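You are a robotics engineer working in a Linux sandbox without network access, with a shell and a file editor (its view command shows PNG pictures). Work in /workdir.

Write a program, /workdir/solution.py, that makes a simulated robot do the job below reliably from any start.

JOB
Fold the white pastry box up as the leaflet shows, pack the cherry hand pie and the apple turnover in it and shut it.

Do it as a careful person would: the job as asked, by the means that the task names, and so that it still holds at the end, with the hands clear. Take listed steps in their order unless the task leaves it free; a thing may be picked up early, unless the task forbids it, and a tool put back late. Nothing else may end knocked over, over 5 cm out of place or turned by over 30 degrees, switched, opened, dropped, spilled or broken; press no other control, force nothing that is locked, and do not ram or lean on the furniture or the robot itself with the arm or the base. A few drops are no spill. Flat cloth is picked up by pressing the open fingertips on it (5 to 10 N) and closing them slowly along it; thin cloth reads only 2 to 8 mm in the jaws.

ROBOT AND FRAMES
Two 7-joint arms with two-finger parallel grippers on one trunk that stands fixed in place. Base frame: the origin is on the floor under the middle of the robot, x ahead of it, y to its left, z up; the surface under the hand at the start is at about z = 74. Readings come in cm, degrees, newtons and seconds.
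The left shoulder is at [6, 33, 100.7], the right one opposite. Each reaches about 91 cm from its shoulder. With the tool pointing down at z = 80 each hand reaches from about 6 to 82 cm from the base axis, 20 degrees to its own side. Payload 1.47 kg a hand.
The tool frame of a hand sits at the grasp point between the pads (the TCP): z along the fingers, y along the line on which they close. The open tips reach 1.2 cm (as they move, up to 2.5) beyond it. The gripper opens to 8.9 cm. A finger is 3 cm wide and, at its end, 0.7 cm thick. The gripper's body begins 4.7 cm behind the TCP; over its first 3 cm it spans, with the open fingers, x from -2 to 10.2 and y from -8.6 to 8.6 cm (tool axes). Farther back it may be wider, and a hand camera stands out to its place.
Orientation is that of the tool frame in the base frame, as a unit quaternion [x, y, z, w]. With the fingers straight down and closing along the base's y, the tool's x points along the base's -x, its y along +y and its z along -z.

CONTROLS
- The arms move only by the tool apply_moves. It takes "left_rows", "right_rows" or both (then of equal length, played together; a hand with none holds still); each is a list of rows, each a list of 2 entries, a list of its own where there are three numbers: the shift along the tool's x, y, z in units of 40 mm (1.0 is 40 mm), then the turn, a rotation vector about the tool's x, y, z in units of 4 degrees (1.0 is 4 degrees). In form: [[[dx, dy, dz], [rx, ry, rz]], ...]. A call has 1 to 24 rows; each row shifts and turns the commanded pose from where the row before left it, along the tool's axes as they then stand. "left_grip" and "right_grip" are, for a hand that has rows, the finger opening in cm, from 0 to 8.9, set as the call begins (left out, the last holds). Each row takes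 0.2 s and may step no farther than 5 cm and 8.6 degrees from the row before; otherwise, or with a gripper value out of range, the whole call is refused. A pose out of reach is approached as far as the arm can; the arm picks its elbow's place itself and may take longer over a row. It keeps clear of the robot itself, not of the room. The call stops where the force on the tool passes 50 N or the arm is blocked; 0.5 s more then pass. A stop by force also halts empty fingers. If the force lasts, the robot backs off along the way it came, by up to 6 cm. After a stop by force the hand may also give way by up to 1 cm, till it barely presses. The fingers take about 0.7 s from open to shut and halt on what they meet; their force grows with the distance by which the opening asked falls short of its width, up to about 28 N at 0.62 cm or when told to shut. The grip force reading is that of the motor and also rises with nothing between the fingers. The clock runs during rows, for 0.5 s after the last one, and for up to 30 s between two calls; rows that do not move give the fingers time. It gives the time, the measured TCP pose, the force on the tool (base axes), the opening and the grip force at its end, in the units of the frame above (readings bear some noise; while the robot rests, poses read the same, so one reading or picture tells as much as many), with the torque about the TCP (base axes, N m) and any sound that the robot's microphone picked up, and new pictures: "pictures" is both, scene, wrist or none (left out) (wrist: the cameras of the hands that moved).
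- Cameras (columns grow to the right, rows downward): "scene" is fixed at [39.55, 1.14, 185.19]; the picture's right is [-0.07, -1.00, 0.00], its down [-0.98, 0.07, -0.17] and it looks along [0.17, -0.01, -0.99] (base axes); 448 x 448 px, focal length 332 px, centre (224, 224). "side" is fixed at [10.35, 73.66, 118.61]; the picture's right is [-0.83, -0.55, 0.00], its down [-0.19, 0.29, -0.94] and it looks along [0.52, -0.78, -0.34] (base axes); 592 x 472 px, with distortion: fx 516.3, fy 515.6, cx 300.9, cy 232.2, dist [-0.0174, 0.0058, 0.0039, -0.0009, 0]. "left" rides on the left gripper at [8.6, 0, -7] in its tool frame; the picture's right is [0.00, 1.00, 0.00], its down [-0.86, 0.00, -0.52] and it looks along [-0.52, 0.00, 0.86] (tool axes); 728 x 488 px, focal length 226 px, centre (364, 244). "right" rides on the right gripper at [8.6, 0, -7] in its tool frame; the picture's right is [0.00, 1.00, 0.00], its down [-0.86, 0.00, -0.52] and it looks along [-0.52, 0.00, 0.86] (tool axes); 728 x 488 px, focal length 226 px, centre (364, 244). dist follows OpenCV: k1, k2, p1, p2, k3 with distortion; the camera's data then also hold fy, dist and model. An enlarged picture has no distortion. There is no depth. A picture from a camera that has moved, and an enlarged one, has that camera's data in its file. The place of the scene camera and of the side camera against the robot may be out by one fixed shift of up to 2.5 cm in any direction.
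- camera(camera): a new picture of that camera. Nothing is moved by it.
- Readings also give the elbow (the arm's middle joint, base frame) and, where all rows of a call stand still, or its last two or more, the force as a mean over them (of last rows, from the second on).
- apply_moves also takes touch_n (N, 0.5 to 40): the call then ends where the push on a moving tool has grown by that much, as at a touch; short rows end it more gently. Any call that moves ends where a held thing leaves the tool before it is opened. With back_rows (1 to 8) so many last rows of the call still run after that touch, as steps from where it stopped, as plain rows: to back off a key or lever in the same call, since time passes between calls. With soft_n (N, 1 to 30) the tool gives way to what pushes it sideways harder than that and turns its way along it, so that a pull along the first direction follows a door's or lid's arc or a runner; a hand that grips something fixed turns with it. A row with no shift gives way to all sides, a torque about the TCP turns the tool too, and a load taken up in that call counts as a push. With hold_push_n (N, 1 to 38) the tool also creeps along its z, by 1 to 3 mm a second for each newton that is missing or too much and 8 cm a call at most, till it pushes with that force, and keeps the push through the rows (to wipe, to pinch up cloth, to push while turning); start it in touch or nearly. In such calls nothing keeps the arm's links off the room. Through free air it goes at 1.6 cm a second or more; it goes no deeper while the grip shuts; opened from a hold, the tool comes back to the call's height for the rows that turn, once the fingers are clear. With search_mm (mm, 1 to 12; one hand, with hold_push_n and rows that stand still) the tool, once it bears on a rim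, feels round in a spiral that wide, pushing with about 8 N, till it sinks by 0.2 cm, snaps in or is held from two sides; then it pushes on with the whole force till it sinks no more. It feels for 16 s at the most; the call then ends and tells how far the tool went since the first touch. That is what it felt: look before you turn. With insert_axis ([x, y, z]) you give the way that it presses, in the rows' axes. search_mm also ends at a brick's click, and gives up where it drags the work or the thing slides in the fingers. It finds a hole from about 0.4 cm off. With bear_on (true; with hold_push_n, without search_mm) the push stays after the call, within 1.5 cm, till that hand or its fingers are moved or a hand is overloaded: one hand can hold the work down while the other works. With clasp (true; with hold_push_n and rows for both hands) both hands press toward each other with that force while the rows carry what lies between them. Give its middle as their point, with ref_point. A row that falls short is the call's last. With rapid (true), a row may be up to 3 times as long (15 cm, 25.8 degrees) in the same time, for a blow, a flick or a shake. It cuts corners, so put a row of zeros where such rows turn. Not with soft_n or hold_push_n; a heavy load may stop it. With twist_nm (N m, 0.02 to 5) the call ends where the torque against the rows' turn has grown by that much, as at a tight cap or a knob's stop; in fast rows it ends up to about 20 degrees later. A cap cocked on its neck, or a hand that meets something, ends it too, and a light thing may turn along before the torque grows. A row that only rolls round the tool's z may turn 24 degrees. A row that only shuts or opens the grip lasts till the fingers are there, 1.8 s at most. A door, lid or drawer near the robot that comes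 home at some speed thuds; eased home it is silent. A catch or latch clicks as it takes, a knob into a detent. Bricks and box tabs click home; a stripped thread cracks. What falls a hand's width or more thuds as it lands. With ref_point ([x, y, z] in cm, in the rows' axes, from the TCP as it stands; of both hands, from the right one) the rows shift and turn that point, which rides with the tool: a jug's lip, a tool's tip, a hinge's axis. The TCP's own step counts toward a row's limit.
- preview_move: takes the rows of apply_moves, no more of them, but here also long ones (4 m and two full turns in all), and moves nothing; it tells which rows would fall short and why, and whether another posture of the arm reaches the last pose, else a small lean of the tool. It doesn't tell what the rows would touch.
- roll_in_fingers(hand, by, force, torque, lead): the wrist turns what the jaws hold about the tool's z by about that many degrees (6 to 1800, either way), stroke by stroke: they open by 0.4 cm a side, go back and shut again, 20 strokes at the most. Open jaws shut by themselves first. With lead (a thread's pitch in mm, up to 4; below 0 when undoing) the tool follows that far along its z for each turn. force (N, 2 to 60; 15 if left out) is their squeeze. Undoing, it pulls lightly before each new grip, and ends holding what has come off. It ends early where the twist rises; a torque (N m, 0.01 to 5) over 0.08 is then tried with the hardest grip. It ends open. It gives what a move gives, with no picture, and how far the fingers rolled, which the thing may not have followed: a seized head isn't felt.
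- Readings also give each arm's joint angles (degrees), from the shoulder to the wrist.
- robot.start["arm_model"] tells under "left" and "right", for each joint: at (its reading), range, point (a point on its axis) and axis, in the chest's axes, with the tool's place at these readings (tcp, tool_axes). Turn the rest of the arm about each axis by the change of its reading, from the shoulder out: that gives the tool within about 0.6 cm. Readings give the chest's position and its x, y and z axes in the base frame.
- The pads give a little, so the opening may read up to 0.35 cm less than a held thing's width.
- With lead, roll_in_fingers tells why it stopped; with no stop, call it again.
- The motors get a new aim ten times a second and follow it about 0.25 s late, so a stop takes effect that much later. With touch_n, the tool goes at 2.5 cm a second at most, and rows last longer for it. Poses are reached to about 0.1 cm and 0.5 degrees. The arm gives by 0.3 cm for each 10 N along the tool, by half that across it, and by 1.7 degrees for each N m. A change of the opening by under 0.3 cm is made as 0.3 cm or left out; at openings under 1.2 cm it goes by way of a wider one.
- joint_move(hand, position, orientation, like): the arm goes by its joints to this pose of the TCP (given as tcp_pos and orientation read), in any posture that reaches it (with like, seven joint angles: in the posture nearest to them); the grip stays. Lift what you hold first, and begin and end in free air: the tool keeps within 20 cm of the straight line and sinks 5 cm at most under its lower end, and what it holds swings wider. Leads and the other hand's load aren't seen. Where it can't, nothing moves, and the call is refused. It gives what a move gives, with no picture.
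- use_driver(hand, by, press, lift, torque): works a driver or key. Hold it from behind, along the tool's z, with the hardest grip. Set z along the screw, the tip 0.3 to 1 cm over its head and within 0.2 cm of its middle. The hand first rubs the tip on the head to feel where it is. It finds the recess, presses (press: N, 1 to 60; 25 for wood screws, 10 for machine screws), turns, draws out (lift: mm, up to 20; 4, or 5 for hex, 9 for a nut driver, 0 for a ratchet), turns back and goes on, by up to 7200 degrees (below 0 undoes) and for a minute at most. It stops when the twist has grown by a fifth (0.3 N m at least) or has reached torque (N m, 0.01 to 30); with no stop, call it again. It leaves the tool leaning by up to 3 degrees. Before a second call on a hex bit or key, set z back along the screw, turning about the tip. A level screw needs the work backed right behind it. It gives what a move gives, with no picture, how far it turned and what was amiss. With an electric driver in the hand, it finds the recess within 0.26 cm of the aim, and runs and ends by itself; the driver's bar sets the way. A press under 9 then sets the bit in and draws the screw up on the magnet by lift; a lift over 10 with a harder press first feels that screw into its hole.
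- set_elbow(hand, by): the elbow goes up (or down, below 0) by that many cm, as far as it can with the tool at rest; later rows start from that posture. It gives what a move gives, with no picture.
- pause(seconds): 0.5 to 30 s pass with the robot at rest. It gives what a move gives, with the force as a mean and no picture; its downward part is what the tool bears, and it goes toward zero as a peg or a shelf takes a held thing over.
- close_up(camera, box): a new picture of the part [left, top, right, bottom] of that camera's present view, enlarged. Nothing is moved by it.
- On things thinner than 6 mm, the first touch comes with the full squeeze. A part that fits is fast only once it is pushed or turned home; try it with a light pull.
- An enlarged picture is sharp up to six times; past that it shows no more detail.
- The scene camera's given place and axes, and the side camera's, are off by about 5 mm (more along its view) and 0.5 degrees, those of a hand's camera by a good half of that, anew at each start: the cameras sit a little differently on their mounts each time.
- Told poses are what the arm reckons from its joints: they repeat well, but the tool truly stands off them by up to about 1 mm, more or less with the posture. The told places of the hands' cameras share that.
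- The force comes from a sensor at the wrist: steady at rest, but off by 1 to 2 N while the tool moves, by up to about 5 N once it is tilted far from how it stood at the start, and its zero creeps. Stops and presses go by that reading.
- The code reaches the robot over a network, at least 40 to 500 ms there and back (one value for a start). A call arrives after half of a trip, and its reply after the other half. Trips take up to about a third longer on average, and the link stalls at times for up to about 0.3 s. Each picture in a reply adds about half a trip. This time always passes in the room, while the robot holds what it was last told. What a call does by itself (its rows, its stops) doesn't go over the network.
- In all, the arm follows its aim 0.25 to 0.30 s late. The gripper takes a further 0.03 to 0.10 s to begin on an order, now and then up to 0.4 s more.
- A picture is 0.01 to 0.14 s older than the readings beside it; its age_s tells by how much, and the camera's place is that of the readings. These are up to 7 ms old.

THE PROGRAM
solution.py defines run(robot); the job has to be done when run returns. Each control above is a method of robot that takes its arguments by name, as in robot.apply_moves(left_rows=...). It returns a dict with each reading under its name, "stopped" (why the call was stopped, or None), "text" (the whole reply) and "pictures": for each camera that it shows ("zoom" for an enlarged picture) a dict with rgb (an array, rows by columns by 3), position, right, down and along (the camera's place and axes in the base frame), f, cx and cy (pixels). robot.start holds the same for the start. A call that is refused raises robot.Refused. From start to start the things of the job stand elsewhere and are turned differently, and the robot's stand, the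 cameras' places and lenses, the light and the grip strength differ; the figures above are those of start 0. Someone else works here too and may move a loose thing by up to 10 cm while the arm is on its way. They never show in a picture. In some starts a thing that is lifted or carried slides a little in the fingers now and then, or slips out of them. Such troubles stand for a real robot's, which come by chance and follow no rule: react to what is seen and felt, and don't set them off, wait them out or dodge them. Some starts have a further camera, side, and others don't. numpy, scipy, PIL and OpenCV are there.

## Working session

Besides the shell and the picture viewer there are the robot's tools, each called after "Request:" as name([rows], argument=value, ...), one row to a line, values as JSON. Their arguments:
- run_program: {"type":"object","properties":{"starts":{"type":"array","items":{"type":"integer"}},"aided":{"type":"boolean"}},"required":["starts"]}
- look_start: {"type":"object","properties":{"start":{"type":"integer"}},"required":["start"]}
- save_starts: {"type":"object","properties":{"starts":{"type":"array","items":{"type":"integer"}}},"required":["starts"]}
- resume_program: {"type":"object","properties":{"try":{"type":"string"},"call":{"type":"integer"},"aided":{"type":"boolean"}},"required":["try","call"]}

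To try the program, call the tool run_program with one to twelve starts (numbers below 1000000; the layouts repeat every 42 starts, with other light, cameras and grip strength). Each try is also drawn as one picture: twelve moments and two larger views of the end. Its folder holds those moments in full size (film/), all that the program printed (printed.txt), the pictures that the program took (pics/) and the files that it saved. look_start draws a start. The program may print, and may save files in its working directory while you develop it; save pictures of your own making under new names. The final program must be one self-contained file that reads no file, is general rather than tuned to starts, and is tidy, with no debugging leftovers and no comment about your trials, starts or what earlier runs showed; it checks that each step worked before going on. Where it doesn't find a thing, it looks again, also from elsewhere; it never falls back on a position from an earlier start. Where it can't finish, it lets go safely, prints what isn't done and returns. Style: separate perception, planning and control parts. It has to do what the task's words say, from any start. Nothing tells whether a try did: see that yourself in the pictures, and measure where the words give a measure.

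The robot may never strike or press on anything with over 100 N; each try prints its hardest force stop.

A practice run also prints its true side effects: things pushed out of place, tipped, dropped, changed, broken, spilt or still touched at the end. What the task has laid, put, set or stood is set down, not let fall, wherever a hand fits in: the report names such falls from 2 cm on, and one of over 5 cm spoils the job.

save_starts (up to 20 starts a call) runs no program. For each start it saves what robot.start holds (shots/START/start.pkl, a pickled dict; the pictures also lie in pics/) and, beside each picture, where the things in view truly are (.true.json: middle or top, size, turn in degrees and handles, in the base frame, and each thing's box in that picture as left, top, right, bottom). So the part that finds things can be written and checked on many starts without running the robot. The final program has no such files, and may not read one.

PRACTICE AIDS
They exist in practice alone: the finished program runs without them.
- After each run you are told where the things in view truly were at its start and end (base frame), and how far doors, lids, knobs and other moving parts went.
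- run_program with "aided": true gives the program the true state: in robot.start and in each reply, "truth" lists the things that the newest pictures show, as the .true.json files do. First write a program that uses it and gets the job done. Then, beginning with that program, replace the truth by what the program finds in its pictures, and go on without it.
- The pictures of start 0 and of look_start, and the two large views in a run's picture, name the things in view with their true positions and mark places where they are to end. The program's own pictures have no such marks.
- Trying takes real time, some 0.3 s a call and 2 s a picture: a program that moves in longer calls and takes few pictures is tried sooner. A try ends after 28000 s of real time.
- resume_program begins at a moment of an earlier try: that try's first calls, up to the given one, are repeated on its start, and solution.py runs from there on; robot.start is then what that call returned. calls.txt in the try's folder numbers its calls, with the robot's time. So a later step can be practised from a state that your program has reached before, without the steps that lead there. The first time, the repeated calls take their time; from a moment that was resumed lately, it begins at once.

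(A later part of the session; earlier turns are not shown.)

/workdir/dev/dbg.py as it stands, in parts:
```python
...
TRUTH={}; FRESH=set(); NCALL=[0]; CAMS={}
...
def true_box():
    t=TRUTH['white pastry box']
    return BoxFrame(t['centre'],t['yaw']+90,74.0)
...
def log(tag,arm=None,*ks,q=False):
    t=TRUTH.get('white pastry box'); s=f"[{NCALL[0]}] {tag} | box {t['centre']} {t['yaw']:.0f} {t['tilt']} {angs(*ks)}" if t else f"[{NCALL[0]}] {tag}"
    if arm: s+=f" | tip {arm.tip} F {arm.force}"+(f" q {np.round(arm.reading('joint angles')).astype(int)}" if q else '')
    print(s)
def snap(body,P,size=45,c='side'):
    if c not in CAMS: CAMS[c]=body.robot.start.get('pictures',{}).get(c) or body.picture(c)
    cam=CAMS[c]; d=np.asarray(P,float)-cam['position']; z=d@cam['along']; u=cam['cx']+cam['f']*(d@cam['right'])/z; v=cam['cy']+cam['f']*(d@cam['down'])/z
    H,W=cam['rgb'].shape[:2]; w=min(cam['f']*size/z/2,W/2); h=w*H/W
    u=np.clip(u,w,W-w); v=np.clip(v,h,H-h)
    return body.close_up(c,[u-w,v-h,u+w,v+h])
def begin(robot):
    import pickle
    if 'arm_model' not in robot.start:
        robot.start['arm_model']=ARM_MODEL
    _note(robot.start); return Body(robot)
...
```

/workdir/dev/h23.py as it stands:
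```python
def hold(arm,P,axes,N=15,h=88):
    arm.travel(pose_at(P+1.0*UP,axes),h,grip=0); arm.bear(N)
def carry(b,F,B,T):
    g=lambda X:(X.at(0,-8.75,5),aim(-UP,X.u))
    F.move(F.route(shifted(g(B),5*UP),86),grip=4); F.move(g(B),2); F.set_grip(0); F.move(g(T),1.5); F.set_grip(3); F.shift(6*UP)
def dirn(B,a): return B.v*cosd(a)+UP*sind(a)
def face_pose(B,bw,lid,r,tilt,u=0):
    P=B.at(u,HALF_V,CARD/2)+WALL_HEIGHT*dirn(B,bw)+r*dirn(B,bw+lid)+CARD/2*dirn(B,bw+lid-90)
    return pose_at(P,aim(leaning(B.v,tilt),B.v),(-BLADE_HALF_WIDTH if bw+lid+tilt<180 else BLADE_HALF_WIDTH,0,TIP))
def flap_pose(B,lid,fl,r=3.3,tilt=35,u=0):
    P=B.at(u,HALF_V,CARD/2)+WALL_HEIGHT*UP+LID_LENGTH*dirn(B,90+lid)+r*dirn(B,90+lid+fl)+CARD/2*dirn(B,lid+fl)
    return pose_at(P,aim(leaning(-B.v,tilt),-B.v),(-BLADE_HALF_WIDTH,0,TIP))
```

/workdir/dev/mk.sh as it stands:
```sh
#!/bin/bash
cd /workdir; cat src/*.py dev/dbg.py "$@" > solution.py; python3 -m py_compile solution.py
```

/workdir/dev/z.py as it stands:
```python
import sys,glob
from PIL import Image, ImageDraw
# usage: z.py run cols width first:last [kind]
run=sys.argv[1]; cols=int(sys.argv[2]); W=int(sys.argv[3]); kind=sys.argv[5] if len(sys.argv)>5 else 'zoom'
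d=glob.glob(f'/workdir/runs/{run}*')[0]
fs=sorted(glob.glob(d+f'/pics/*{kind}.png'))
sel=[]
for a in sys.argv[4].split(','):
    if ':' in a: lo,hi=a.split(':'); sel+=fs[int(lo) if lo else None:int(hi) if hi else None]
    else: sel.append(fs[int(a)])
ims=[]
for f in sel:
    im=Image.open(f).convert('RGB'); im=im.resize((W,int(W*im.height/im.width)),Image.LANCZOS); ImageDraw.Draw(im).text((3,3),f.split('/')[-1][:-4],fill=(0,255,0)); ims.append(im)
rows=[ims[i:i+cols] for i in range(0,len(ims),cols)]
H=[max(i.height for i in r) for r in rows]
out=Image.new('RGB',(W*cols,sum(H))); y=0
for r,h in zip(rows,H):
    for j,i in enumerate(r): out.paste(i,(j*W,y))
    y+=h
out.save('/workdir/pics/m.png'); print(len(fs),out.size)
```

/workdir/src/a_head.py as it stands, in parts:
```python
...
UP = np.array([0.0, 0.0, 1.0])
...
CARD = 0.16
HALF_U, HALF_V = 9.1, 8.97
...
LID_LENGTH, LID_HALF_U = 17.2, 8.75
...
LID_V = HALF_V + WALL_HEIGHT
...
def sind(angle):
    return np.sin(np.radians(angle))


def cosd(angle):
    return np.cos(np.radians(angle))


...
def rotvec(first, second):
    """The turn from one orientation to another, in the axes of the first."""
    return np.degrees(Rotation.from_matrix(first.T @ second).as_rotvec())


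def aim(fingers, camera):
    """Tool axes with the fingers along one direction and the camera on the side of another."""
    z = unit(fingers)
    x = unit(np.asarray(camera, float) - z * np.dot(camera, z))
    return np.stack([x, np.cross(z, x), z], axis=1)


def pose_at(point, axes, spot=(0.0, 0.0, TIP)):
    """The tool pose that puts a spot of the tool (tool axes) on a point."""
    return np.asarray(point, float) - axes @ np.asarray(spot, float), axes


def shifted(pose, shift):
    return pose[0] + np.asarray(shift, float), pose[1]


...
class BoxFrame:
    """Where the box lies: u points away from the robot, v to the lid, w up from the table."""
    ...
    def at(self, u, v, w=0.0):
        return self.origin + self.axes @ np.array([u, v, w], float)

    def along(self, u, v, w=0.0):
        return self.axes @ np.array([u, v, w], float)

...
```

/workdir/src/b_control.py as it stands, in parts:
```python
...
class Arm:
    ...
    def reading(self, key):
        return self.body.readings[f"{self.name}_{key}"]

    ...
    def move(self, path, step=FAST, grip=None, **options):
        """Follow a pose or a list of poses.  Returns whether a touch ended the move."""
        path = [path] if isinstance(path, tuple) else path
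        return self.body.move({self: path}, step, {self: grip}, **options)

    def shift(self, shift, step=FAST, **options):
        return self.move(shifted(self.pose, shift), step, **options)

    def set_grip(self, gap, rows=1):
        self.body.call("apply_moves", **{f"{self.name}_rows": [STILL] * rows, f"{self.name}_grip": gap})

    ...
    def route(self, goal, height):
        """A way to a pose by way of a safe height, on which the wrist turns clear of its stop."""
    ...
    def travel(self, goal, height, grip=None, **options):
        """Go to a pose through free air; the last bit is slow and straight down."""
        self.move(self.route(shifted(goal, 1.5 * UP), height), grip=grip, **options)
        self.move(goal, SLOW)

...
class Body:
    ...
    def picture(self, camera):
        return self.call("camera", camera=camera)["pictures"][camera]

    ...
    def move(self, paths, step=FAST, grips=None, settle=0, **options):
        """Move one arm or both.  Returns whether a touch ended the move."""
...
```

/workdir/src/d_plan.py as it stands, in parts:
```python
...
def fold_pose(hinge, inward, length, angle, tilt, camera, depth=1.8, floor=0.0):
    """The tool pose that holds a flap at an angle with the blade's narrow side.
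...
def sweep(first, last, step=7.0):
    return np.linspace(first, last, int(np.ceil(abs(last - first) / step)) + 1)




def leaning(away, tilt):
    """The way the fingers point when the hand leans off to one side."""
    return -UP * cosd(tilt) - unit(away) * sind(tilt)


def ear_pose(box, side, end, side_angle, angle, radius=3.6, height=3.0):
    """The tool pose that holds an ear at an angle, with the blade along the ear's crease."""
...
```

```bash
cd /workdir && for r in 010 012 013 014 015 017 018; do echo "## $r"; cut -c1-210 runs/${r}_start4/printed.txt | grep -v '^   !!' | head -14; done
```

```text
## 010
[2] F | box [57.3, 5.6, 74.1] 1 0  | tip [ 33.   -29.92  73.11] F [ 0.  -0.4  0.1] q [ 26  -7 -22 169  -9  19  12]
edge 36.485100009799986
[5] over | box [57.3, 5.6, 74.1] 1 0  | tip [ 57.61 -11.52  74.54] F [ 0.  -0.1  0. ] q [ 32  33 -10 107   9  41  17]
[7] over | box [57.3, 5.6, 74.1] 1 0  | tip [56.87 32.63 74.65] F [-0.2  0.3  0.4] q [  1  25   0 120   0  36   0]
[8] press | box [57.4, 5.6, 74.1] 1 0  | tip [ 57.74 -11.45  74.16] F [-6.5 -2.5 16.4]
[8] press | box [57.4, 5.6, 74.1] 1 0  | tip [56.91 32.65 74.09] F [-6.9  1.2 17.3]
[9] drag | box [49.5, -6.4, 74.1] 0 0  | tip [ 48.21 -24.58  74.14] F [ 3.2  4.3 15.2]
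[9] drag | box [49.5, -6.4, 74.1] 0 0  | tip [48.17 19.29 74.1 ] F [ 3.   6.2 14.2]
[11] dragged | box [49.2, -6.7, 74.1] 0 0 
[13] hold | box [49.4, -6.6, 74.1] 0 0  | tip [ 62.49 -10.67  74.14] F [-6.2 -2.3 15.6] q [ 34  42 -14  93  14  46 103]
[14] L at | box [49.5, -6.6, 74.1] 0 0  | tip [32.57 -2.67 71.85] F [-0.3 -0.6  0.1] q [ 32  20  24 138 -67  26 116]
[15] touch | box [49.5, -6.6, 74.1] 0 0  | tip [34.13 -2.55 71.87] F [-1.1 -0.2  0.1]
[17] T8 | box [49.6, -6.6, 75.3] 0 7 LS=2 RS=7 BW=2 | tip [34.42 -2.62 75.02] F [-2.3  1.  -0.4] q [ 28  16  26 138 -57  28 104]
[19] T25 | box [50.4, -6.6, 77.8] 0 24 LS=5 RS=24 BW=7 LID=3 | tip [36.37 -2.59 81.87] F [-3.2  0.6 -0.2] q [ 23   6  31 138 -38  31  86]
## 012
[5] hold | box [49.8, -6.7, 74.1] 0 0 RS=19 BW=2 LID=-2 | tip [47.91 -2.7  74.57] F [-5.1  5.4 18.2] q [ 19  28  18 122  21  21 106]
[10] far | box [49.9, -6.8, 74.1] 0 0 RS=153 RFE=-36 RBE=-36 BW=2 LID=-2 | tip [ 56.96 -10.68  76.1 ] F [ 1.8 -3.   9.8]
[12] rel | box [49.9, -6.9, 74.1] 0 0 RS=86 RFE=-24 RBE=-24 BW=2 LID=-2 | tip [ 61.62 -10.73  77.13] F [ 0.1 -0.4  0. ]
[18] hold | box [50.0, -6.7, 74.1] 0 0 RS=86 RFE=-24 RBE=-24 BW=2 LID=-2 | tip [ 51.08 -10.58  74.63] F [-7.2 -6.2 21.2] q [ 22  22  -1 126  40  30  77]
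[19] L at | box [50.0, -6.7, 74.1] 0 0 RS=86 RFE=-24 RBE=-24 BW=2 LID=-2 | tip [33.03 -2.77 72.05] F [-0.5  0.1 -0.2] q [ 25  22  30 137 -69  28 116]
[22] near | box [50.2, -6.6, 74.1] -1 0 LS=134 RS=86 RFE=-24 LBE=-2 RBE=-24 LID=-2 | tip [42.33 -2.68 76.38] F [-1.  0.  2.]
[24] rel | box [50.2, -6.6, 74.1] -1 0 LS=72 RS=86 RFE=-24 RBE=-24 LID=-2 | tip [37.31 -2.66 76.77] F [-0.2 -0.4  0. ]
[27] near | box [50.2, -6.5, 74.1] -1 0 LS=134 RS=86 RFE=-24 LBE=-2 RBE=-24 LID=-2 | tip [42.31 -2.74 76.34] F [-0.7  0.   1.2]
[29] rel | box [50.3, -6.5, 74.1] -1 0 LS=79 RS=86 RFE=-24 RBE=-24 LID=-2 | tip [37.21 -2.69 76.8 ] F [-0.2 -0.4 -0.2]
[31] near | box [50.3, -6.5, 74.1] -1 0 LS=154 RS=86 LFE=-39 RFE=-24 LBE=-39 RBE=-24 LID=-2 | tip [43.18 -2.68 75.36] F [-5.5  3.1 10.7]
[33] rel | box [50.3, -6.5, 74.1] -1 0 LS=87 RS=86 LFE=-25 RFE=-24 LBE=-25 RBE=-24 LID=-2 | tip [38.44 -2.67 76.91] F [-0.2 -0.2 -0.5]
[36] at | box [50.3, -6.5, 74.1] -1 0 LS=87 RS=86 LFE=-25 RFE=-24 LBE=-25 RBE=-24 LID=-2 | tip [37.13  2.86 76.88] F [-0.2 -0.6  0.3] q [  9  12  34 138 -17  31  57]
[38] ear -1 1 | box [50.3, -6.5, 74.1] -1 0 LS=82 RS=86 LFE=-25 RFE=-24 LBE=142 RBE=-24 | tip [44.71  0.07 77.25] F [-0.1 -0.2  0.3]
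[41] rel | box [50.3, -6.5, 74.1] -1 0 LS=82 RS=86 LFE=-25 RFE=-24 LBE=77 RBE=-24 | tip [44.07  5.16 83.24] F [-0.2 -0.4  0.2]
## 013
[4] hold | box [50.7, -6.9, 74.1] -1 0 LS=78 RS=77 LFE=80 RFE=79 LBE=77 RBE=80 LID=-2 | tip [ 50.45 -19.88  74.19] F [-5.5 -4.  15.2] q [ 10  18   2 132  29  29 -12]
[8] pinch | box [50.7, -6.9, 74.1] -1 0 LS=78 RS=77 LFE=80 RFE=79 LBE=77 RBE=80 LID=-2 | tip [41.22 -4.64 75.96] F [-1.3  0.8 -0.6] q [ 12  22  37 140  33  -4  96]
0.2
[11] T | box [50.8, -8.9, 79.7] -1 39 LS=78 RS=77 LFE=79 RFE=78 LBE=77 RBE=80 FW=39 LID=-2 | tip [41.23 -8.24 82.46] F [-1.6  4.5  1. ] q [ 71  28 -17 102 -12  58 146]
[17] after T | box [50.7, -7.1, 74.1] -1 0 LS=78 RS=77 LFE=79 RFE=78 LBE=77 RBE=80 FW=13 BW=2 LID=-2 | tip [39.68 -4.59 82.79] F [ 0.3 -0.3 -0.9]
[20] hold | box [51.0, -7.4, 74.1] -1 0 LS=78 RS=77 LFE=79 RFE=78 LBE=77 RBE=80 FW=13 BW=2 LID=-2 | tip [51.03 -4.27 74.58] F [-4.8  5.7 19.8]
[21] F at | box [51.0, -7.4, 74.1] -1 0 LS=78 RS=77 LFE=79 RFE=78 LBE=77 RBE=80 FW=13 BW=2 LID=-2 | tip [ 50.71 -29.87  74.52] F [-1.1  0.1  5.2] q [  2  18  -6 131  38  38  56]
[23] FW50 | box [51.1, -7.5, 74.1] -1 0 LS=78 RS=77 LFE=79 RFE=78 LBE=77 RBE=80 FW=44 WT=7 IW=6 BW=2 LID=-2 | tip [ 50.59 -24.23  79.99] F [ 0.1 -0.8 -0.4]
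[25] FW90 | box [51.1, -7.5, 74.1] -1 0 LS=78 RS=77 LFE=89 RFE=88 LBE=77 RBE=80 FW=86 WT=6 IW=6 BW=2 LID=-2 | tip [ 50.88 -17.85  82.82] F [-0.3 -1.1  0.4]
[27] roll45 | box [51.1, -7.5, 74.1] -1 0 LS=73 RS=73 LFE=129 RFE=128 LBE=77 RBE=80 FW=102 WT=11 IW=10 BW=2 LID=-2 | tip [ 50.83 -14.97  81.78] F [ 0.  -1.1  1.6]
[29] roll90 | box [51.1, -7.5, 74.1] -1 0 LS=67 RS=67 LFE=155 RFE=154 LBE=77 RBE=80 FW=121 WT=12 IW=8 BW=2 LID=-2 | tip [ 50.97 -13.79  79.49] F [ 0.3 -0.6  4. ]
[31] rel | box [51.1, -7.5, 74.1] -1 0 LS=70 RS=69 LFE=88 RFE=88 LBE=77 RBE=80 FW=65 WT=3 BW=2 LID=-2 | tip [ 50.64 -24.43  83.32] F [ 0.2 -0.5 -0.1]
[33] jaws | box [51.2, -7.6, 74.1] -1 0 LS=70 RS=69 LFE=88 RFE=88 LBE=77 RBE=80 FW=65 WT=3 BW=2 LID=-2 | tip [ 50.62 -26.68  80.56] F [0.5 0.2 0.5] q [  0  10  -2 131  36  46 -29]
[35] push | box [51.2, -7.6, 74.1] -1 0 LS=71 RS=70 LFE=138 RFE=137 LBE=77 RBE=80 FW=109 WT=7 IW=5 BW=2 LID=-2 | tip [ 50.93 -15.86  80.6 ] F [ 0.  -1.   0.3]
## 014
[4] rel | box [51.1, -7.5, 74.1] -1 0 LS=78 RS=77 LFE=80 RFE=79 LBE=77 RBE=80 FW=44 BW=2 LID=-2 | tip [ 50.7  -26.9   84.82] F [ 0.  -0.4  0.1]
[8] hold | box [51.4, -7.9, 74.1] -1 0 LS=78 RS=77 LFE=80 RFE=79 LBE=77 RBE=80 FW=43 BW=2 LID=-2 | tip [51.49 -2.86 74.7 ] F [-4.3  6.4 19.3] q [ 15  32  20 116  29  24  94]
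[12] pinch | box [51.4, -8.0, 74.1] -1 0 LS=78 RS=77 LFE=80 RFE=79 LBE=77 RBE=80 FW=49 BW=2 LID=-2 | tip [ 51.14 -22.93  80.76] F [-1.7 -1.2  0.8] q [ -3  16  -3 128  55  56 -45]
0.2
[14] turned | box [51.5, -8.1, 74.1] -1 0 LS=78 RS=77 LFE=80 RFE=79 LBE=77 RBE=80 FW=29 WT=12 IW=80 BW=2 LID=-2 | tip [ 51.23 -20.5   79.74] F [-2.5 -4.1  4.4] q [ 35  24  -8 114 -27  61  46]
[18] let go | box [51.5, -8.1, 74.1] -1 0 LS=78 RS=77 LFE=80 RFE=79 LBE=77 RBE=80 FW=44 IW=40 BW=2 LID=-2 | tip [ 51.17 -21.65  85.1 ] F [0.  0.  0.2] q [ 15   5  -3 127   8  47   8]
[19] jaws | box [51.5, -8.1, 74.1] -1 0 LS=78 RS=77 LFE=80 RFE=79 LBE=77 RBE=80 FW=44 IW=40 BW=2 LID=-2 | tip [ 51.04 -27.17  80.14] F [ 0.  -0.1  0.2] q [  3  12  -7 130  38  46 -31]
[21] push 55 60 | box [51.5, -8.1, 74.1] -1 0 LS=78 RS=77 LFE=83 RFE=83 LBE=77 RBE=80 FW=65 WT=2 IW=47 BW=2 LID=-2 | tip [ 51.14 -20.86  81.56] F [-0.2 -0.6  0.5]
[23] push 70 75 | box [51.5, -8.2, 74.1] -1 0 LS=78 RS=77 LFE=87 RFE=87 LBE=77 RBE=80 FW=79 WT=4 IW=58 BW=2 LID=-2 | tip [ 51.2  -17.92  80.97] F [ 0.5 -0.8  0.6]
[25] push 82 90 | box [51.5, -8.2, 74.1] -1 0 LS=79 RS=79 LFE=99 RFE=100 LBE=77 RBE=80 FW=91 WT=6 IW=70 BW=2 LID=-2 | tip [ 51.29 -15.85  79.55] F [0.6 0.  2.7]
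[27] push 85 105 | box [51.5, -8.2, 74.1] -1 0 LS=80 RS=80 LFE=102 RFE=103 LBE=77 RBE=80 FW=92 WT=8 IW=76 BW=2 LID=-2 | tip [ 51.3  -15.38  78.98] F [-4.8 -1.4 15.6]
[29] gap4.4 True | box [51.5, -8.2, 74.1] -1 0 LS=82 RS=82 LFE=102 RFE=103 LBE=77 RBE=80 FW=92 WT=9 IW=81 BW=2 LID=-2 | tip [ 51.33 -15.05  78.95] F [-0.7 -4.1  4.6]
4.32 3.2
## 015
[2] jaws | box [51.5, -8.1, 74.1] -1 0 LS=78 RS=77 LFE=80 RFE=79 LBE=77 RBE=80 FW=44 IW=40 BW=2 LID=-2 | tip [ 51.23 -27.41  80.09] F [-0.1 -0.4  0.1] q [  3  12  -7 129  38  47 -31]
[5] push -9 7.6 | box [51.5, -8.1, 74.1] -1 0 LS=78 LFE=86 RFE=86 FW=75 WT=4 IW=54 | tip [ 51.22 -19.4   80.57] F [ 0.2 -0.7  0.5]
[7] push -6.6 7.0 | box [51.5, -8.2, 74.1] -1 0 LS=78 LFE=95 RFE=96 FW=90 WT=5 IW=60 | tip [ 51.33 -16.9   79.95] F [-0.5 -0.7  0.9]
[9] push -5.8 6.0 | box [51.5, -8.2, 74.1] -1 0 LS=80 LFE=98 RFE=98 FW=92 WT=7 IW=71 | tip [ 51.45 -16.17  79.28] F [-2.8 -1.5  7.6]
[11] push -5.5 5.0 | box [51.5, -8.2, 74.1] -1 0 LS=84 LFE=98 RFE=98 FW=91 WT=8 IW=90 | tip [ 51.45 -15.71  78.35] F [-2.8  0.9 11.2]
[13] push -5.2 4.0 | box [51.5, -8.2, 74.1] -1 0 LS=86 LFE=90 RFE=90 FW=89 WT=8 IW=116 | tip [ 51.22 -15.9   76.67] F [1.  2.3 0.9]
[15] push -5.0 3.0 | box [51.5, -8.2, 74.1] -1 0 LS=86 LFE=90 RFE=90 FW=89 WT=8 IW=117 | tip [ 51.42 -15.64  76.62] F [ 0.8 -0.1  0.9]
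[17] push -5.0 2.3 | box [51.5, -8.2, 74.1] -1 0 LS=86 LFE=90 RFE=90 FW=90 WT=9 IW=123 | tip [ 51.37 -15.59  76.05] F [-0.8  1.3  0.5]
[19] gap4.0 | box [51.5, -8.2, 74.1] -1 0 LS=86 LFE=90 RFE=90 FW=90 WT=14 IW=125 | tip [ 51.37 -15.68  76.07] F [-0.1  3.   0.9]
4.01 1.4
[21] gap3.0 | box [51.5, -8.3, 74.1] -1 0 LS=87 LFE=90 RFE=90 FW=90 WT=22 IW=128 | tip [ 51.35 -16.04  75.8 ] F [ 1.1  3.7 -0.2]
3.09 2.0
[23] gap2.0 | box [51.5, -8.3, 74.1] -1 0 LS=88 LFE=90 RFE=90 FW=90 WT=35 IW=128 | tip [ 51.3  -16.5   75.52] F [ 0.1  3.5 -0.4]
1.9 1.5
## 017
[6] loose | box [51.6, -8.3, 74.1] -1 0 LS=88 LFE=90 RFE=90 FW=90 WT=51 IW=126 | tip [ 56.9  -17.08  75.46] F [ 0.4 -0.7  0.1]
0.82 2.4
[8] L over | box [51.6, -8.3, 74.1] -1 0 LS=88 RS=88 LFE=90 RFE=90 LBE=77 RBE=80 FW=90 WT=52 IW=125 BW=2 LID=-2 | tip [ 46.42 -17.05  81.15] F [ 0.2 -0.6 -0.5] q [ 48  28   3 113   1  14 136]
[10] touch | box [51.6, -8.3, 74.1] -1 0 LS=88 LFE=90 RFE=90 FW=90 WT=52 IW=125 | tip [ 46.46 -16.85  79.92] F [ 0.5 -0.2  0.6]
[12] down | box [51.6, -8.3, 74.1] -1 0 LS=88 LFE=90 RFE=90 FW=90 WT=52 IW=125 | tip [ 46.47 -16.89  79.87] F [-0.8  1.1  3.9]
0.75 1.6
[14] down | box [51.6, -8.3, 74.2] -1 0 LS=88 LFE=90 RFE=90 FW=90 WT=53 IW=125 | tip [ 46.46 -16.96  79.82] F [-1.2  1.6  7.3]
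0.75 1.5
[16] down | box [51.6, -8.3, 74.2] -1 1 LS=88 LFE=90 RFE=90 FW=90 WT=53 IW=124 | tip [ 46.46 -17.03  79.8 ] F [-3.4  3.1 11.4]
0.82 2.1
[18] down | box [51.6, -8.3, 74.3] -1 1 LS=88 LFE=90 RFE=90 FW=90 WT=55 IW=123 | tip [ 46.48 -17.07  79.78] F [-4.   4.  14.9]
0.82 2.0
[20] down | box [51.6, -8.3, 74.3] -1 1 LS=88 LFE=90 RFE=90 FW=90 WT=62 IW=117 | tip [ 46.5  -17.11  79.77] F [-4.8  4.7 17. ]
0.75 2.6
## 018
[4] down | box [51.6, -8.4, 74.3] 0 1 LS=89 LFE=90 RFE=90 FW=90 WT=90 IW=91 | tip [ 46.54 -17.14  79.56] F [-5.1  5.4 18.5]
0.75 1.7 [ 2.2 -3.5 -0.7]
[6] down | box [51.6, -8.4, 74.3] 0 2 LS=89 LFE=90 RFE=90 FW=90 WT=90 IW=91 | tip [ 46.59 -17.24  79.57] F [-6.3  6.  22.2]
0.75 2.1 [ 2.5 -3.9 -0.9]
[8] down | box [51.5, -8.4, 74.4] 0 2 LS=89 LFE=90 RFE=90 FW=90 WT=90 IW=90 | tip [ 46.64 -17.29  79.55] F [-6.7  6.4 25.8]
0.82 2.3 [ 3.1 -4.  -1.2]
[10] down | box [51.5, -8.5, 74.4] 1 2 LS=89 LFE=90 RFE=90 FW=90 WT=92 IW=89 | tip [ 46.65 -17.4   79.56] F [-7.1  6.8 29.2]
0.85 4.1 [ 3.6 -4.2 -1.3]
[12] down | box [51.5, -8.5, 74.4] 1 2 LS=90 LFE=90 RFE=90 FW=90 WT=94 IW=86 | tip [ 46.69 -17.46  79.54] F [-7.3  7.2 31.8]
0.85 4.2 [ 4.2 -4.4 -1.6]
[14] down | box [51.5, -8.6, 74.6] 1 3 LS=90 LFE=90 RFE=90 FW=90 WT=98 IW=83 | tip [ 46.7  -17.57  79.48] F [-8.5  8.  35.2]
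0.92 5.2 [ 4.5 -5.2  0.1]
[16] down | box [51.5, -8.6, 74.6] 1 3 LS=90 LFE=90 RFE=90 FW=90 WT=98 IW=82 | tip [ 46.7  -17.62  79.47] F [-9.3  8.2 38.8]
0.95 5.5 [ 4.6 -5.5 -0.1]
```

```bash
cd /workdir && tail -3 runs/019_start4/printed.txt | cut -c1-200; tail -3 runs/018_start4/printed.txt | cut -c1-200; wc -l runs/018_start4/calls.txt; cat > dev/e25.py <<'EOF'
def lid_point(B,beta,u,v,h=0): return B.at(u,HALF_V,CARD/2)+(v-HALF_V)*dirn(B,beta)+h*dirn(B,beta+90)
def wing_grip(B,beta,side,th,slant,cam,back=0):
    a=dirn(B,beta); out=side*B.u*cosd(th)+dirn(B,beta+90)*sind(th)
    hand=a*cosd(slant)+out*sind(slant)
    return pose_at(lid_point(B,beta,side*LID_HALF_U,27.5)+2.9*out+back*hand,aim(-hand,cam*out))
def flap_grip(B,beta,ph,back=0):
    d=dirn(B,beta+ph)
    return pose_at(lid_point(B,beta,0,LID_V+LID_LENGTH)+(1.6+back)*d,aim(-d,B.u))
def run(robot):
    b=begin(robot); b.picture('scene'); B=true_box(); F,L=b.right,b.left
    K=('BW','LID','FL','LW','RW','LBE','RBE','WT')
    L.shift(B.along(-5,25,3))
    carry(b,F,B,BoxFrame((46.6,-10),90,74)); b.picture('scene'); B=true_box(); log('moved'); V=B.at(0,14,8)
    hold(F,B.at(0,-2),aim(leaning(-B.v,20),B.u),20,86); b.picture('scene'); B=true_box()
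    for side in (-1,1):
        def e(a): return ear_pose(B,side,1,90,a)
        L.travel(e(55),86)
        L.move([e(a) for a in sweep(55,168,10)],1.2,settle=10)
        L.move([e(a) for a in sweep(168,80,12)],1.5); L.shift(6*UP); b.picture('scene'); log('rel',L,*K)
    B=true_box()
    def q(a,u=-12.3): return fold_pose(B.at(u,HALF_V,CARD/2),-B.v,29.9-HALF_V,a,45,-1,depth=2.0)
    L.travel(shifted(q(0),4*B.v),88); log('L at',L,q=True); snap(b,V,55)
    L.move([q(a) for a in sweep(0,30,3)],1.0,settle=2); snap(b,V,55); log('30',L,*K)
    L.move([q(a) for a in sweep(33,88,4)],1.2,settle=8); snap(b,V,55); log('90',L,*K,q=True)
    L.move([q(a) for a in sweep(88,40,6)],1.5); L.shift(B.along(-4,5,0)); snap(b,V,55); log('rel',L,*K)
    beta=TRUTH['back wall']['now']-1.5
    for side,slant,cam in ((-1,25,-1),(1,10,1)):
        g=lambda th,back=0: wing_grip(B,beta,side,th,slant,cam,back)
        L.move(L.route(g(0,7),100),grip=5); L.move(g(0),1.5); L.set_grip(0); snap(b,V,55); log('pinch',L,*K,q=True); print(L.gap)
        L.move([g(t) for t in sweep(0,90,7)],1.0,settle=3); snap(b,V,55); log('turned',L,*K,q=True)
        L.move([g(t) for t in sweep(90,45,7)],1.0); L.set_grip(3); L.move(g(45,7),2); b.picture('scene'); log('rel',L,*K)
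    g=lambda be,ph,back=0: flap_grip(B,be,ph,back)
    L.move(L.route(g(beta,0,7),100),grip=5); L.move(g(beta,0),1.5); L.set_grip(0); snap(b,V,55); log('pinch',L,*K,q=True); print(L.gap)
    L.move([g(beta+(12-beta)*k,112*k) for k in np.linspace(0,1,16)],1.0,settle=3); snap(b,V,55); log('turned',L,*K,q=True)
    L.move([g(12+(30-12)*k,112-52*k) for k in np.linspace(0,1,8)],1.0); L.set_grip(4); L.move(g(30,60,7),2); snap(b,V,55); log('rel',L,*K)
EOF
dev/mk.sh dev/h23.py dev/e25.py
```

```text
  File "solution.py", line 281, in move
    raise Trouble(f"a move was stopped ({stopped})")
<run_path>.Trouble: a move was stopped (stopped in row 15 (right hand): the force on the tool passed its limit at 50 N (the readings are from after the stop); the commanded pose is now the measured on
0.95 5.6
[21] open | box [51.7, -8.2, 74.1] -1 0 LS=90 LFE=90 RFE=90 FW=90 WT=95 IW=84 | tip [ 56.87 -17.06  75.47] F [-0.2  0.1 -0.1]
[23] end | box [51.7, -8.2, 74.1] -1 0 LS=90 RS=90 LFE=90 RFE=90 LBE=77 RBE=79 FW=90 WT=95 IW=84 BW=2 LID=-2 | tip [ 56.87 -17.04  83.43] F [ 0.3  0.2 -0.5]
209 runs/018_start4/calls.txt
```

```bash
cd /workdir && ls runs | tail -3 && tail -5 solution.py | cut -c1-160 && python3 -m py_compile solution.py && echo ok
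```

```text
028_start4
029_start4
030_start4
        L.move([g(t) for t in sweep(90,45,7)],1.0); L.set_grip(3); L.move(g(45,7),2); b.picture('scene'); log('rel',L,*K)
    g=lambda be,ph,back=0: flap_grip(B,be,ph,back)
    L.move(L.route(g(beta,0,7),100),grip=5); L.move(g(beta,0),1.5); L.set_grip(0); snap(b,V,55); log('pinch',L,*K,q=True); print(L.gap)
    L.move([g(beta+(12-beta)*k,112*k) for k in np.linspace(0,1,16)],1.0,settle=3); snap(b,V,55); log('turned',L,*K,q=True)
    L.move([g(12+(30-12)*k,112-52*k) for k in np.linspace(0,1,8)],1.0); L.set_grip(4); L.move(g(30,60,7),2); snap(b,V,55); log('rel',L,*K)
ok
```

Request:
resume_program(try="018_start4", call=209, aided=true)

```text
start 4: the program ran to its end; ended at 561 s after 68 calls; force stops 0; side effects: pie box roll is still touched; picture: runs/031_start4/film.png
truly, at the start (base frame, cm): white pastry box middle [57.3, 5.6, 74.1], turned 1.0 degrees; cherry hand pie middle [65.4, 49.8, 75.0], turned 150.0 degrees; white pastry box inside top [57.3, 5.7, 74.2], turned 1.0 degrees; apple turnover middle [78.4, -24.9, 75.0], turned -129.0 degrees
truly, at the end (base frame, cm): white pastry box middle [47.0, -9.9, 74.1], turned 0.0 degrees; cherry hand pie middle [65.4, 49.8, 75.0], turned 150.0 degrees; white pastry box inside top [47.0, -9.7, 74.2], turned 0.0 degrees; apple turnover middle [78.4, -24.9, 75.0], turned -129.0 degrees; white pastry box inner wall middle [47.1, -18.3, 76.8], turned to 84.6 degrees (shut 90.0, open 0.0); white pastry box wall top middle [47.1, -18.5, 79.5], turned to 95.8 degrees (shut 90.0, open 0.0); white pastry box front wall middle [47.1, -18.8, 76.8], turned to 90.5 degrees (shut 90.0, open 0.0); white pastry box right front ear middle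 [53.3, -18.5, 76.8], turned to 90.0 degrees (shut 90.0, open 0.0); white pastry box left front ear middle [40.9, -18.6, 76.8], turned to 90.0 degrees (shut 90.0, open 0.0); white pastry box right side middle [56.1, -9.8, 76.8], turned to 89.9 degrees (shut 90.0, open 0.0); white pastry box left side middle [37.9, -9.9, 76.8], turned to 89.9 degrees (shut 90.0, open 0.0); white pastry box right back ear middle [53.2, -1.3, 76.8], turned to 94.0 degrees (shut 90.0, open 0.0); white pastry box left back ear middle [40.7, -1.3, 76.8], turned to 92.8 degrees (shut 90.0, open 0.0); white pastry box back wall middle [46.9, 1.6, 75.1], turned to 21.9 degrees (shut 90.0, open 0.0); white pastry box lid flap middle [46.8, 22.0, 79.9], turned to 63.7 degrees (shut 90.0, open 0.0); white pastry box lid middle [46.9, 12.7, 76.9], turned to -16.6 degrees (shut 90.0, open 0.0)
truly, parts that move: white pastry box left front ear turns from 90 (shut) to 0 (open) degrees: -0 at the start, -39 to 146.6 on the way, 90 at the end; white pastry box inner wall turns from 90 (shut) to 0 (open) degrees: -0 at the start, -0.5 to 128.5 on the way, 84.6 at the end; white pastry box wall top turns from 90 (shut) to 0 (open) degrees: -0 at the start, -0.1 to 98 on the way, 95.8 at the end; white pastry box front wall turns from 90 (shut) to 0 (open) degrees: -0 at the start, -0 to 91.8 on the way, 90.5 at the end; white pastry box left side turns from 90 (shut) to 0 (open) degrees: 0 at the start, 0 to 153.5 on the way, 89.9 at the end; white pastry box right front ear turns from 90 (shut) to 0 (open) degrees: -0 at the start, -36.5 to 144.7 on the way, 90 at the end; white pastry box right side turns from 90 (shut) to 0 (open) degrees: 0 at the start, 0 to 152.6 on the way, 89.9 at the end; white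 pastry box back wall turns from 90 (shut) to 0 (open) degrees: -0 at the start, -0 to 81.3 on the way, 21.9 at the end
[9] moved | box [46.6, -10.0, 74.1] 0 0 LS=90 RS=90 LFE=90 RFE=90 LBE=77 RBE=79 FW=90 WT=94 IW=85 BW=2 LID=-2
[19] rel | box [46.8, -9.9, 74.1] 0 0 LBE=93 RBE=79 WT=94 BW=2 LID=-2 LW=0 | tip [40.92  0.97 83.11] F [ 0.4 -0.5  0.5]
[25] rel | box [46.8, -9.9, 74.1] 0 0 LBE=93 RBE=94 WT=94 BW=2 LID=-2 RW=1 | tip [52.57  0.94 83.08] F [ 0.3 -0.6  0.3]
[27] L at | box [46.9, -9.9, 74.1] 0 0 LS=90 RS=90 LFE=90 RFE=90 LBE=93 RBE=94 FW=90 WT=95 IW=85 BW=2 | tip [34.57 23.69 71.52] F [ 0.9 -0.4 -1.5] q [ -5  14  -5 154  70  49  16]
[32] 30 | box [46.9, -9.9, 74.1] 0 0 LBE=93 RBE=94 WT=95 BW=22 FL=-10 LW=10 | tip [34.48 17.02 82.04] F [-0.3  1.9 -1.5]
[35] 90 | box [46.9, -9.9, 74.1] 0 0 LBE=93 RBE=94 WT=95 BW=81 FL=-41 LW=7 | tip [34.54  0.82 92.03] F [ 0.7  0.  -1.5] q [ 13 -20  19 151  72  46  70]
[38] rel | box [47.0, -9.9, 74.1] 0 0 LBE=93 RBE=94 WT=95 BW=24 FL=-35 LW=6 | tip [30.49 19.81 85.01] F [ 0.8 -0.6 -1.4]
[42] pinch | box [47.0, -9.8, 74.1] 0 0 LBE=93 RBE=94 WT=95 BW=22 FL=-35 LW=0 | tip [35.15 16.23 81.09] F [ 0.4  0.4 -1.7] q [  42  -99 -143  170  -95   34   26]
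0.2
[44] turned | box [47.0, -9.7, 74.1] 0 0 LBE=93 RBE=94 WT=95 LID=1 FL=-35 LW=89 | tip [38.04 15.22 83.77] F [-0.5 -0.2 -0.3] q [ 84 -94 -92 153 -68  58 140]
[48] rel | box [47.0, -9.8, 74.1] 0 0 LBE=93 RBE=94 WT=96 BW=22 FL=-35 LW=45 | tip [33.87 20.45 87.41] F [ 0.7 -0.6 -1.7]
[52] pinch | box [47.1, -9.8, 74.1] 0 0 LBE=93 RBE=94 WT=96 LID=-1 FL=-35 RW=0 | tip [58.41 16.23 81.21] F [-0.8 -2.  -2.3] q [118 -98 -98  97 -30  65   8]
0.2
[54] turned | box [47.0, -9.8, 74.1] 0 0 LBE=93 RBE=94 WT=96 LID=-3 FL=-35 RW=90 | tip [55.68 15.19 83.84] F [ 0.7  0.4 -0.9] q [107 -97 -94 118 -51  53 -61]
[58] rel | box [47.0, -9.8, 74.1] 0 0 LBE=93 RBE=94 WT=96 BW=24 FL=-35 RW=45 | tip [58.46 21.52 86.35] F [ 0.8 -0.7 -2.1]
[62] pinch | box [47.1, -9.9, 74.1] 0 0 LBE=93 RBE=94 WT=96 BW=24 LID=-3 FL=2 | tip [47.06 22.08 83.36] F [0.3 7.3 0.8] q [  86  -82 -104  135  -22   47    0]
0.2
[64] turned | box [47.0, -9.9, 74.1] 1 0 RBE=94 WT=96 LID=-20 FL=118 LW=45 RW=45 | tip [46.65 19.81 80.06] F [1.1 1.2 1.8] q [ 162  -33 -122  117  -53   81   68]
[68] rel | box [47.0, -9.9, 74.1] 0 0 LBE=93 RBE=94 WT=96 BW=22 LID=-17 FL=64 | tip [46.76 18.64 93.94] F [ 0.1 -0.8  0.3]
```

```bash
cd /workdir && python3 dev/z.py 031 4 440 -11,-10,-9,-8,-7,-6,-5,-4,-3,-2,-1
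```

```text
12 (1760, 1059)
```

View /workdir/pics/m.png

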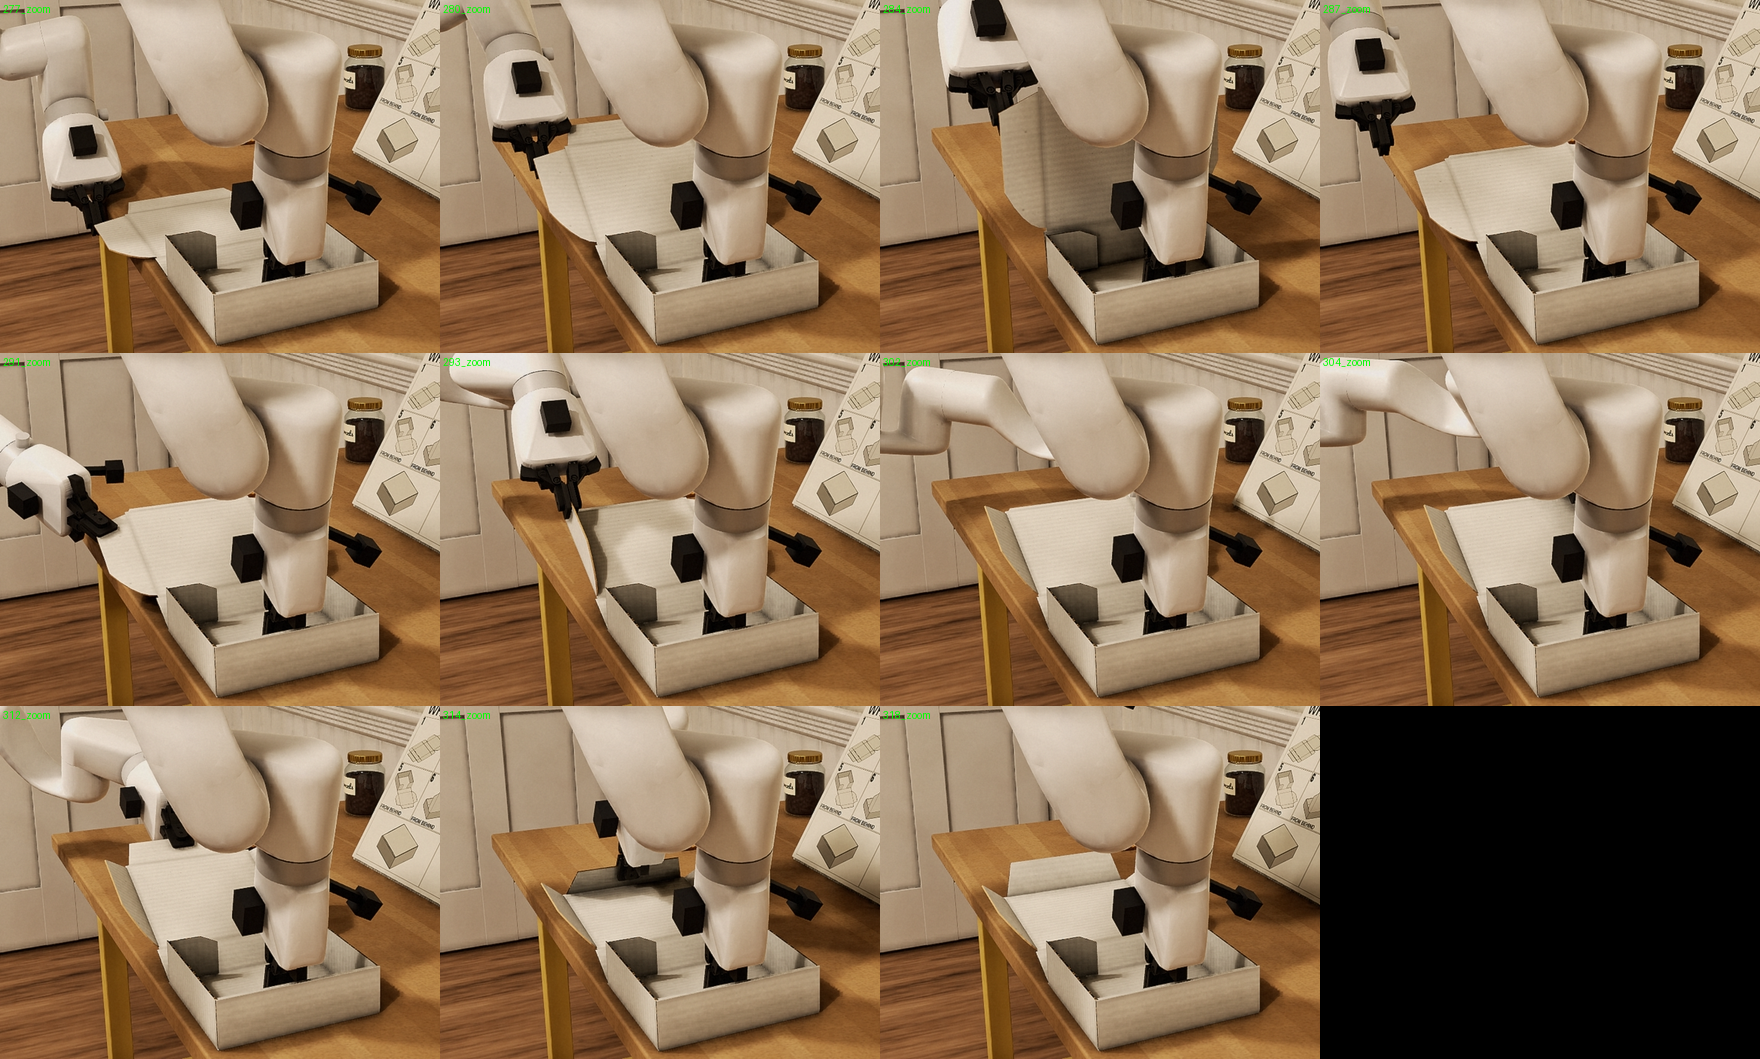

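```bash
cd /workdir && cat > dev/e26.py <<'EOF'
def preview(b,arm,path):
    rows=[]; now=arm.pose
    for p in path:
        rows.append([(now[1].T@(p[0]-now[0])/4).tolist(),(rotvec(now[1],p[1])/4).tolist()]); now=p
    return b.robot.preview_move(**{f'{arm.name}_rows':rows[:24]})
def run(robot):
    b=begin(robot); L,R=b.left,b.right
    R.travel(pose_at([40,-45,95],aim(-UP,[1,0,0])),98,grip=0); L.travel(pose_at([40,25,95],aim(-UP,[1,0,0])),98,grip=0)
    print(L.reading('joint angles'),R.reading('joint angles'))
    r=preview(b,L,L.route(pose_at([21,0,72],aim(leaning([-1,0,0],20),[1,0,0])),88)); print(r.keys()); print(r['text'])
    for name,ax in (('robot20',aim(leaning([-1,0,0],20),[1,0,0])),('robot10',aim(leaning([-1,0,0],10),[1,0,0])),('robot20side20',aim(leaning([-1,1,0],28),[1,0,0])),('v45',aim(leaning([-.34,.94,0],45),[-.34,.94,0]))):
        print(name)
        for x in (21,25,29):
            s=''
            for y in range(-20,61,10):
                t=preview(b,L,L.route(pose_at([x,y,72],ax),86))['text']
                s+=f" {y}:"+('ok' if 'short' not in t else 'X')
            print(x,s)
EOF
dev/mk.sh dev/e26.py
```

```text
(no output)
```

Request:
run_program(starts=[4], aided=true)

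```text
start 4: the program ran to its end; ended at 72 s after 115 calls; force stops 0; side effects: none; picture: runs/032_start4/film.png
truly, at the start (base frame, cm): white pastry box middle [57.3, 5.6, 74.1], turned 1.0 degrees; cherry hand pie middle [65.4, 49.8, 75.0], turned 150.0 degrees; white pastry box inside top [57.3, 5.7, 74.2], turned 1.0 degrees; apple turnover middle [78.4, -24.9, 75.0], turned -129.0 degrees
truly, at the end (base frame, cm): white pastry box middle [57.3, 5.6, 74.1], turned 1.0 degrees; cherry hand pie middle [65.4, 49.8, 75.0], turned 150.0 degrees; white pastry box inside top [57.3, 5.7, 74.2], turned 1.0 degrees; apple turnover middle [78.4, -24.9, 75.0], turned -129.0 degrees; white pastry box left lid wing middle [45.8, 28.7, 74.1], turned to 0.0 degrees (shut 90.0, open 0.0); white pastry box left back ear middle [45.2, 16.9, 74.1], turned to 0.0 degrees (shut 90.0, open 0.0); white pastry box lid middle [56.7, 28.6, 74.1], turned to 0.0 degrees (shut 90.0, open 0.0); white pastry box back wall middle [57.0, 17.3, 74.1], turned to -0.0 degrees (shut 90.0, open 0.0); white pastry box left side middle [45.5, 5.3, 74.1], turned to 0.0 degrees (shut 90.0, open 0.0); white pastry box lid flap middle [56.5, 39.4, 74.1], turned to 0.0 degrees (shut 90.0, open 0.0); white pastry box right lid wing middle [67.6, 29.2, 74.1], turned to 0.0 degrees (shut 90.0, open 0.0); white pastry box right back ear middle [68.8, 17.5, 74.1], turned to 0.0 degrees (shut 90.0, open 0.0); white pastry box left front ear middle [45.8, -6.3, 74.1], turned to -0.0 degrees (shut 90.0, open 0.0); white pastry box right side middle [69.1, 5.9, 74.1], turned to 0.0 degrees (shut 90.0, open 0.0); white pastry box front wall middle [57.6, -6.1, 74.1],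 turned to -0.0 degrees (shut 90.0, open 0.0); white pastry box inner wall middle [57.7, -11.9, 74.1], turned to -0.0 degrees (shut 90.0, open 0.0)
truly, parts that move: white pastry box inner wall turns from 90 (shut) to 0 (open) degrees: -0 at the start, -0 to -0 on the way, -0 at the end; white pastry box left lid wing turns from 90 (shut) to 0 (open) degrees: 0 at the start, 0 to 0 on the way, 0 at the end; white pastry box left back ear turns from 90 (shut) to 0 (open) degrees: 0 at the start, 0 to 0 on the way, 0 at the end; white pastry box lid turns from 90 (shut) to 0 (open) degrees: 0 at the start, 0 to 0 on the way, 0 at the end; white pastry box back wall turns from 90 (shut) to 0 (open) degrees: -0 at the start, -0 to -0 on the way, -0 at the end; white pastry box lid flap turns from 90 (shut) to 0 (open) degrees: 0 at the start, 0 to 0 on the way, 0 at the end; white pastry box left side turns from 90 (shut) to 0 (open) degrees: 0 at the start, 0 to 0 on the way, 0 at the end; white pastry box right lid wing turns from 90 (shut) to 0 (open) degrees: 0 at the start, 0 to 0 on the way, 0 at the end
[21.1, -23.9, -7.0, 138.7, -3.1, 65.2, 15.7] [4.2, -23.0, -21.0, 136.7, -9.0, 65.2, -11.6]
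dict_keys(['stopped', 'text', 'every row is in reach', 'truth', 'pictures'])
every row is in reach
robot20
21  -20:X -10:ok 0:ok 10:ok 20:X 30:X 40:X 50:ok 60:ok
25  -20:ok -10:ok 0:ok 10:ok 20:X 30:X 40:X 50:ok 60:ok
29  -20:ok -10:ok 0:ok 10:ok 20:ok 30:X 40:X 50:ok 60:ok
robot10
21  -20:ok -10:ok 0:ok 10:ok 20:X 30:X 40:X 50:ok 60:ok
25  -20:ok -10:ok 0:ok 10:ok 20:ok 30:X 40:X 50:ok 60:ok
29  -20:ok -10:ok 0:ok 10:ok 20:ok 30:ok 40:ok 50:ok 60:ok
robot20side20
21  -20:ok -10:ok 0:ok 10:X 20:X 30:X 40:X 50:ok 60:ok
25  -20:ok -10:ok 0:ok 10:ok 20:X 30:X 40:ok 50:ok 60:ok
29  -20:ok -10:ok 0:ok 10:ok 20:X 30:X 40:ok 50:ok 60:ok
v45
21  -20:X -10:X 0:X 10:X 20:X 30:X 40:ok 50:ok 60:ok
25  -20:ok -10:ok 0:ok 10:X 20:X 30:ok 40:ok 50:ok 60:ok
29  -20:ok -10:ok 0:ok 10:ok 20:X 30:ok 40:ok 50:ok 60:ok
```

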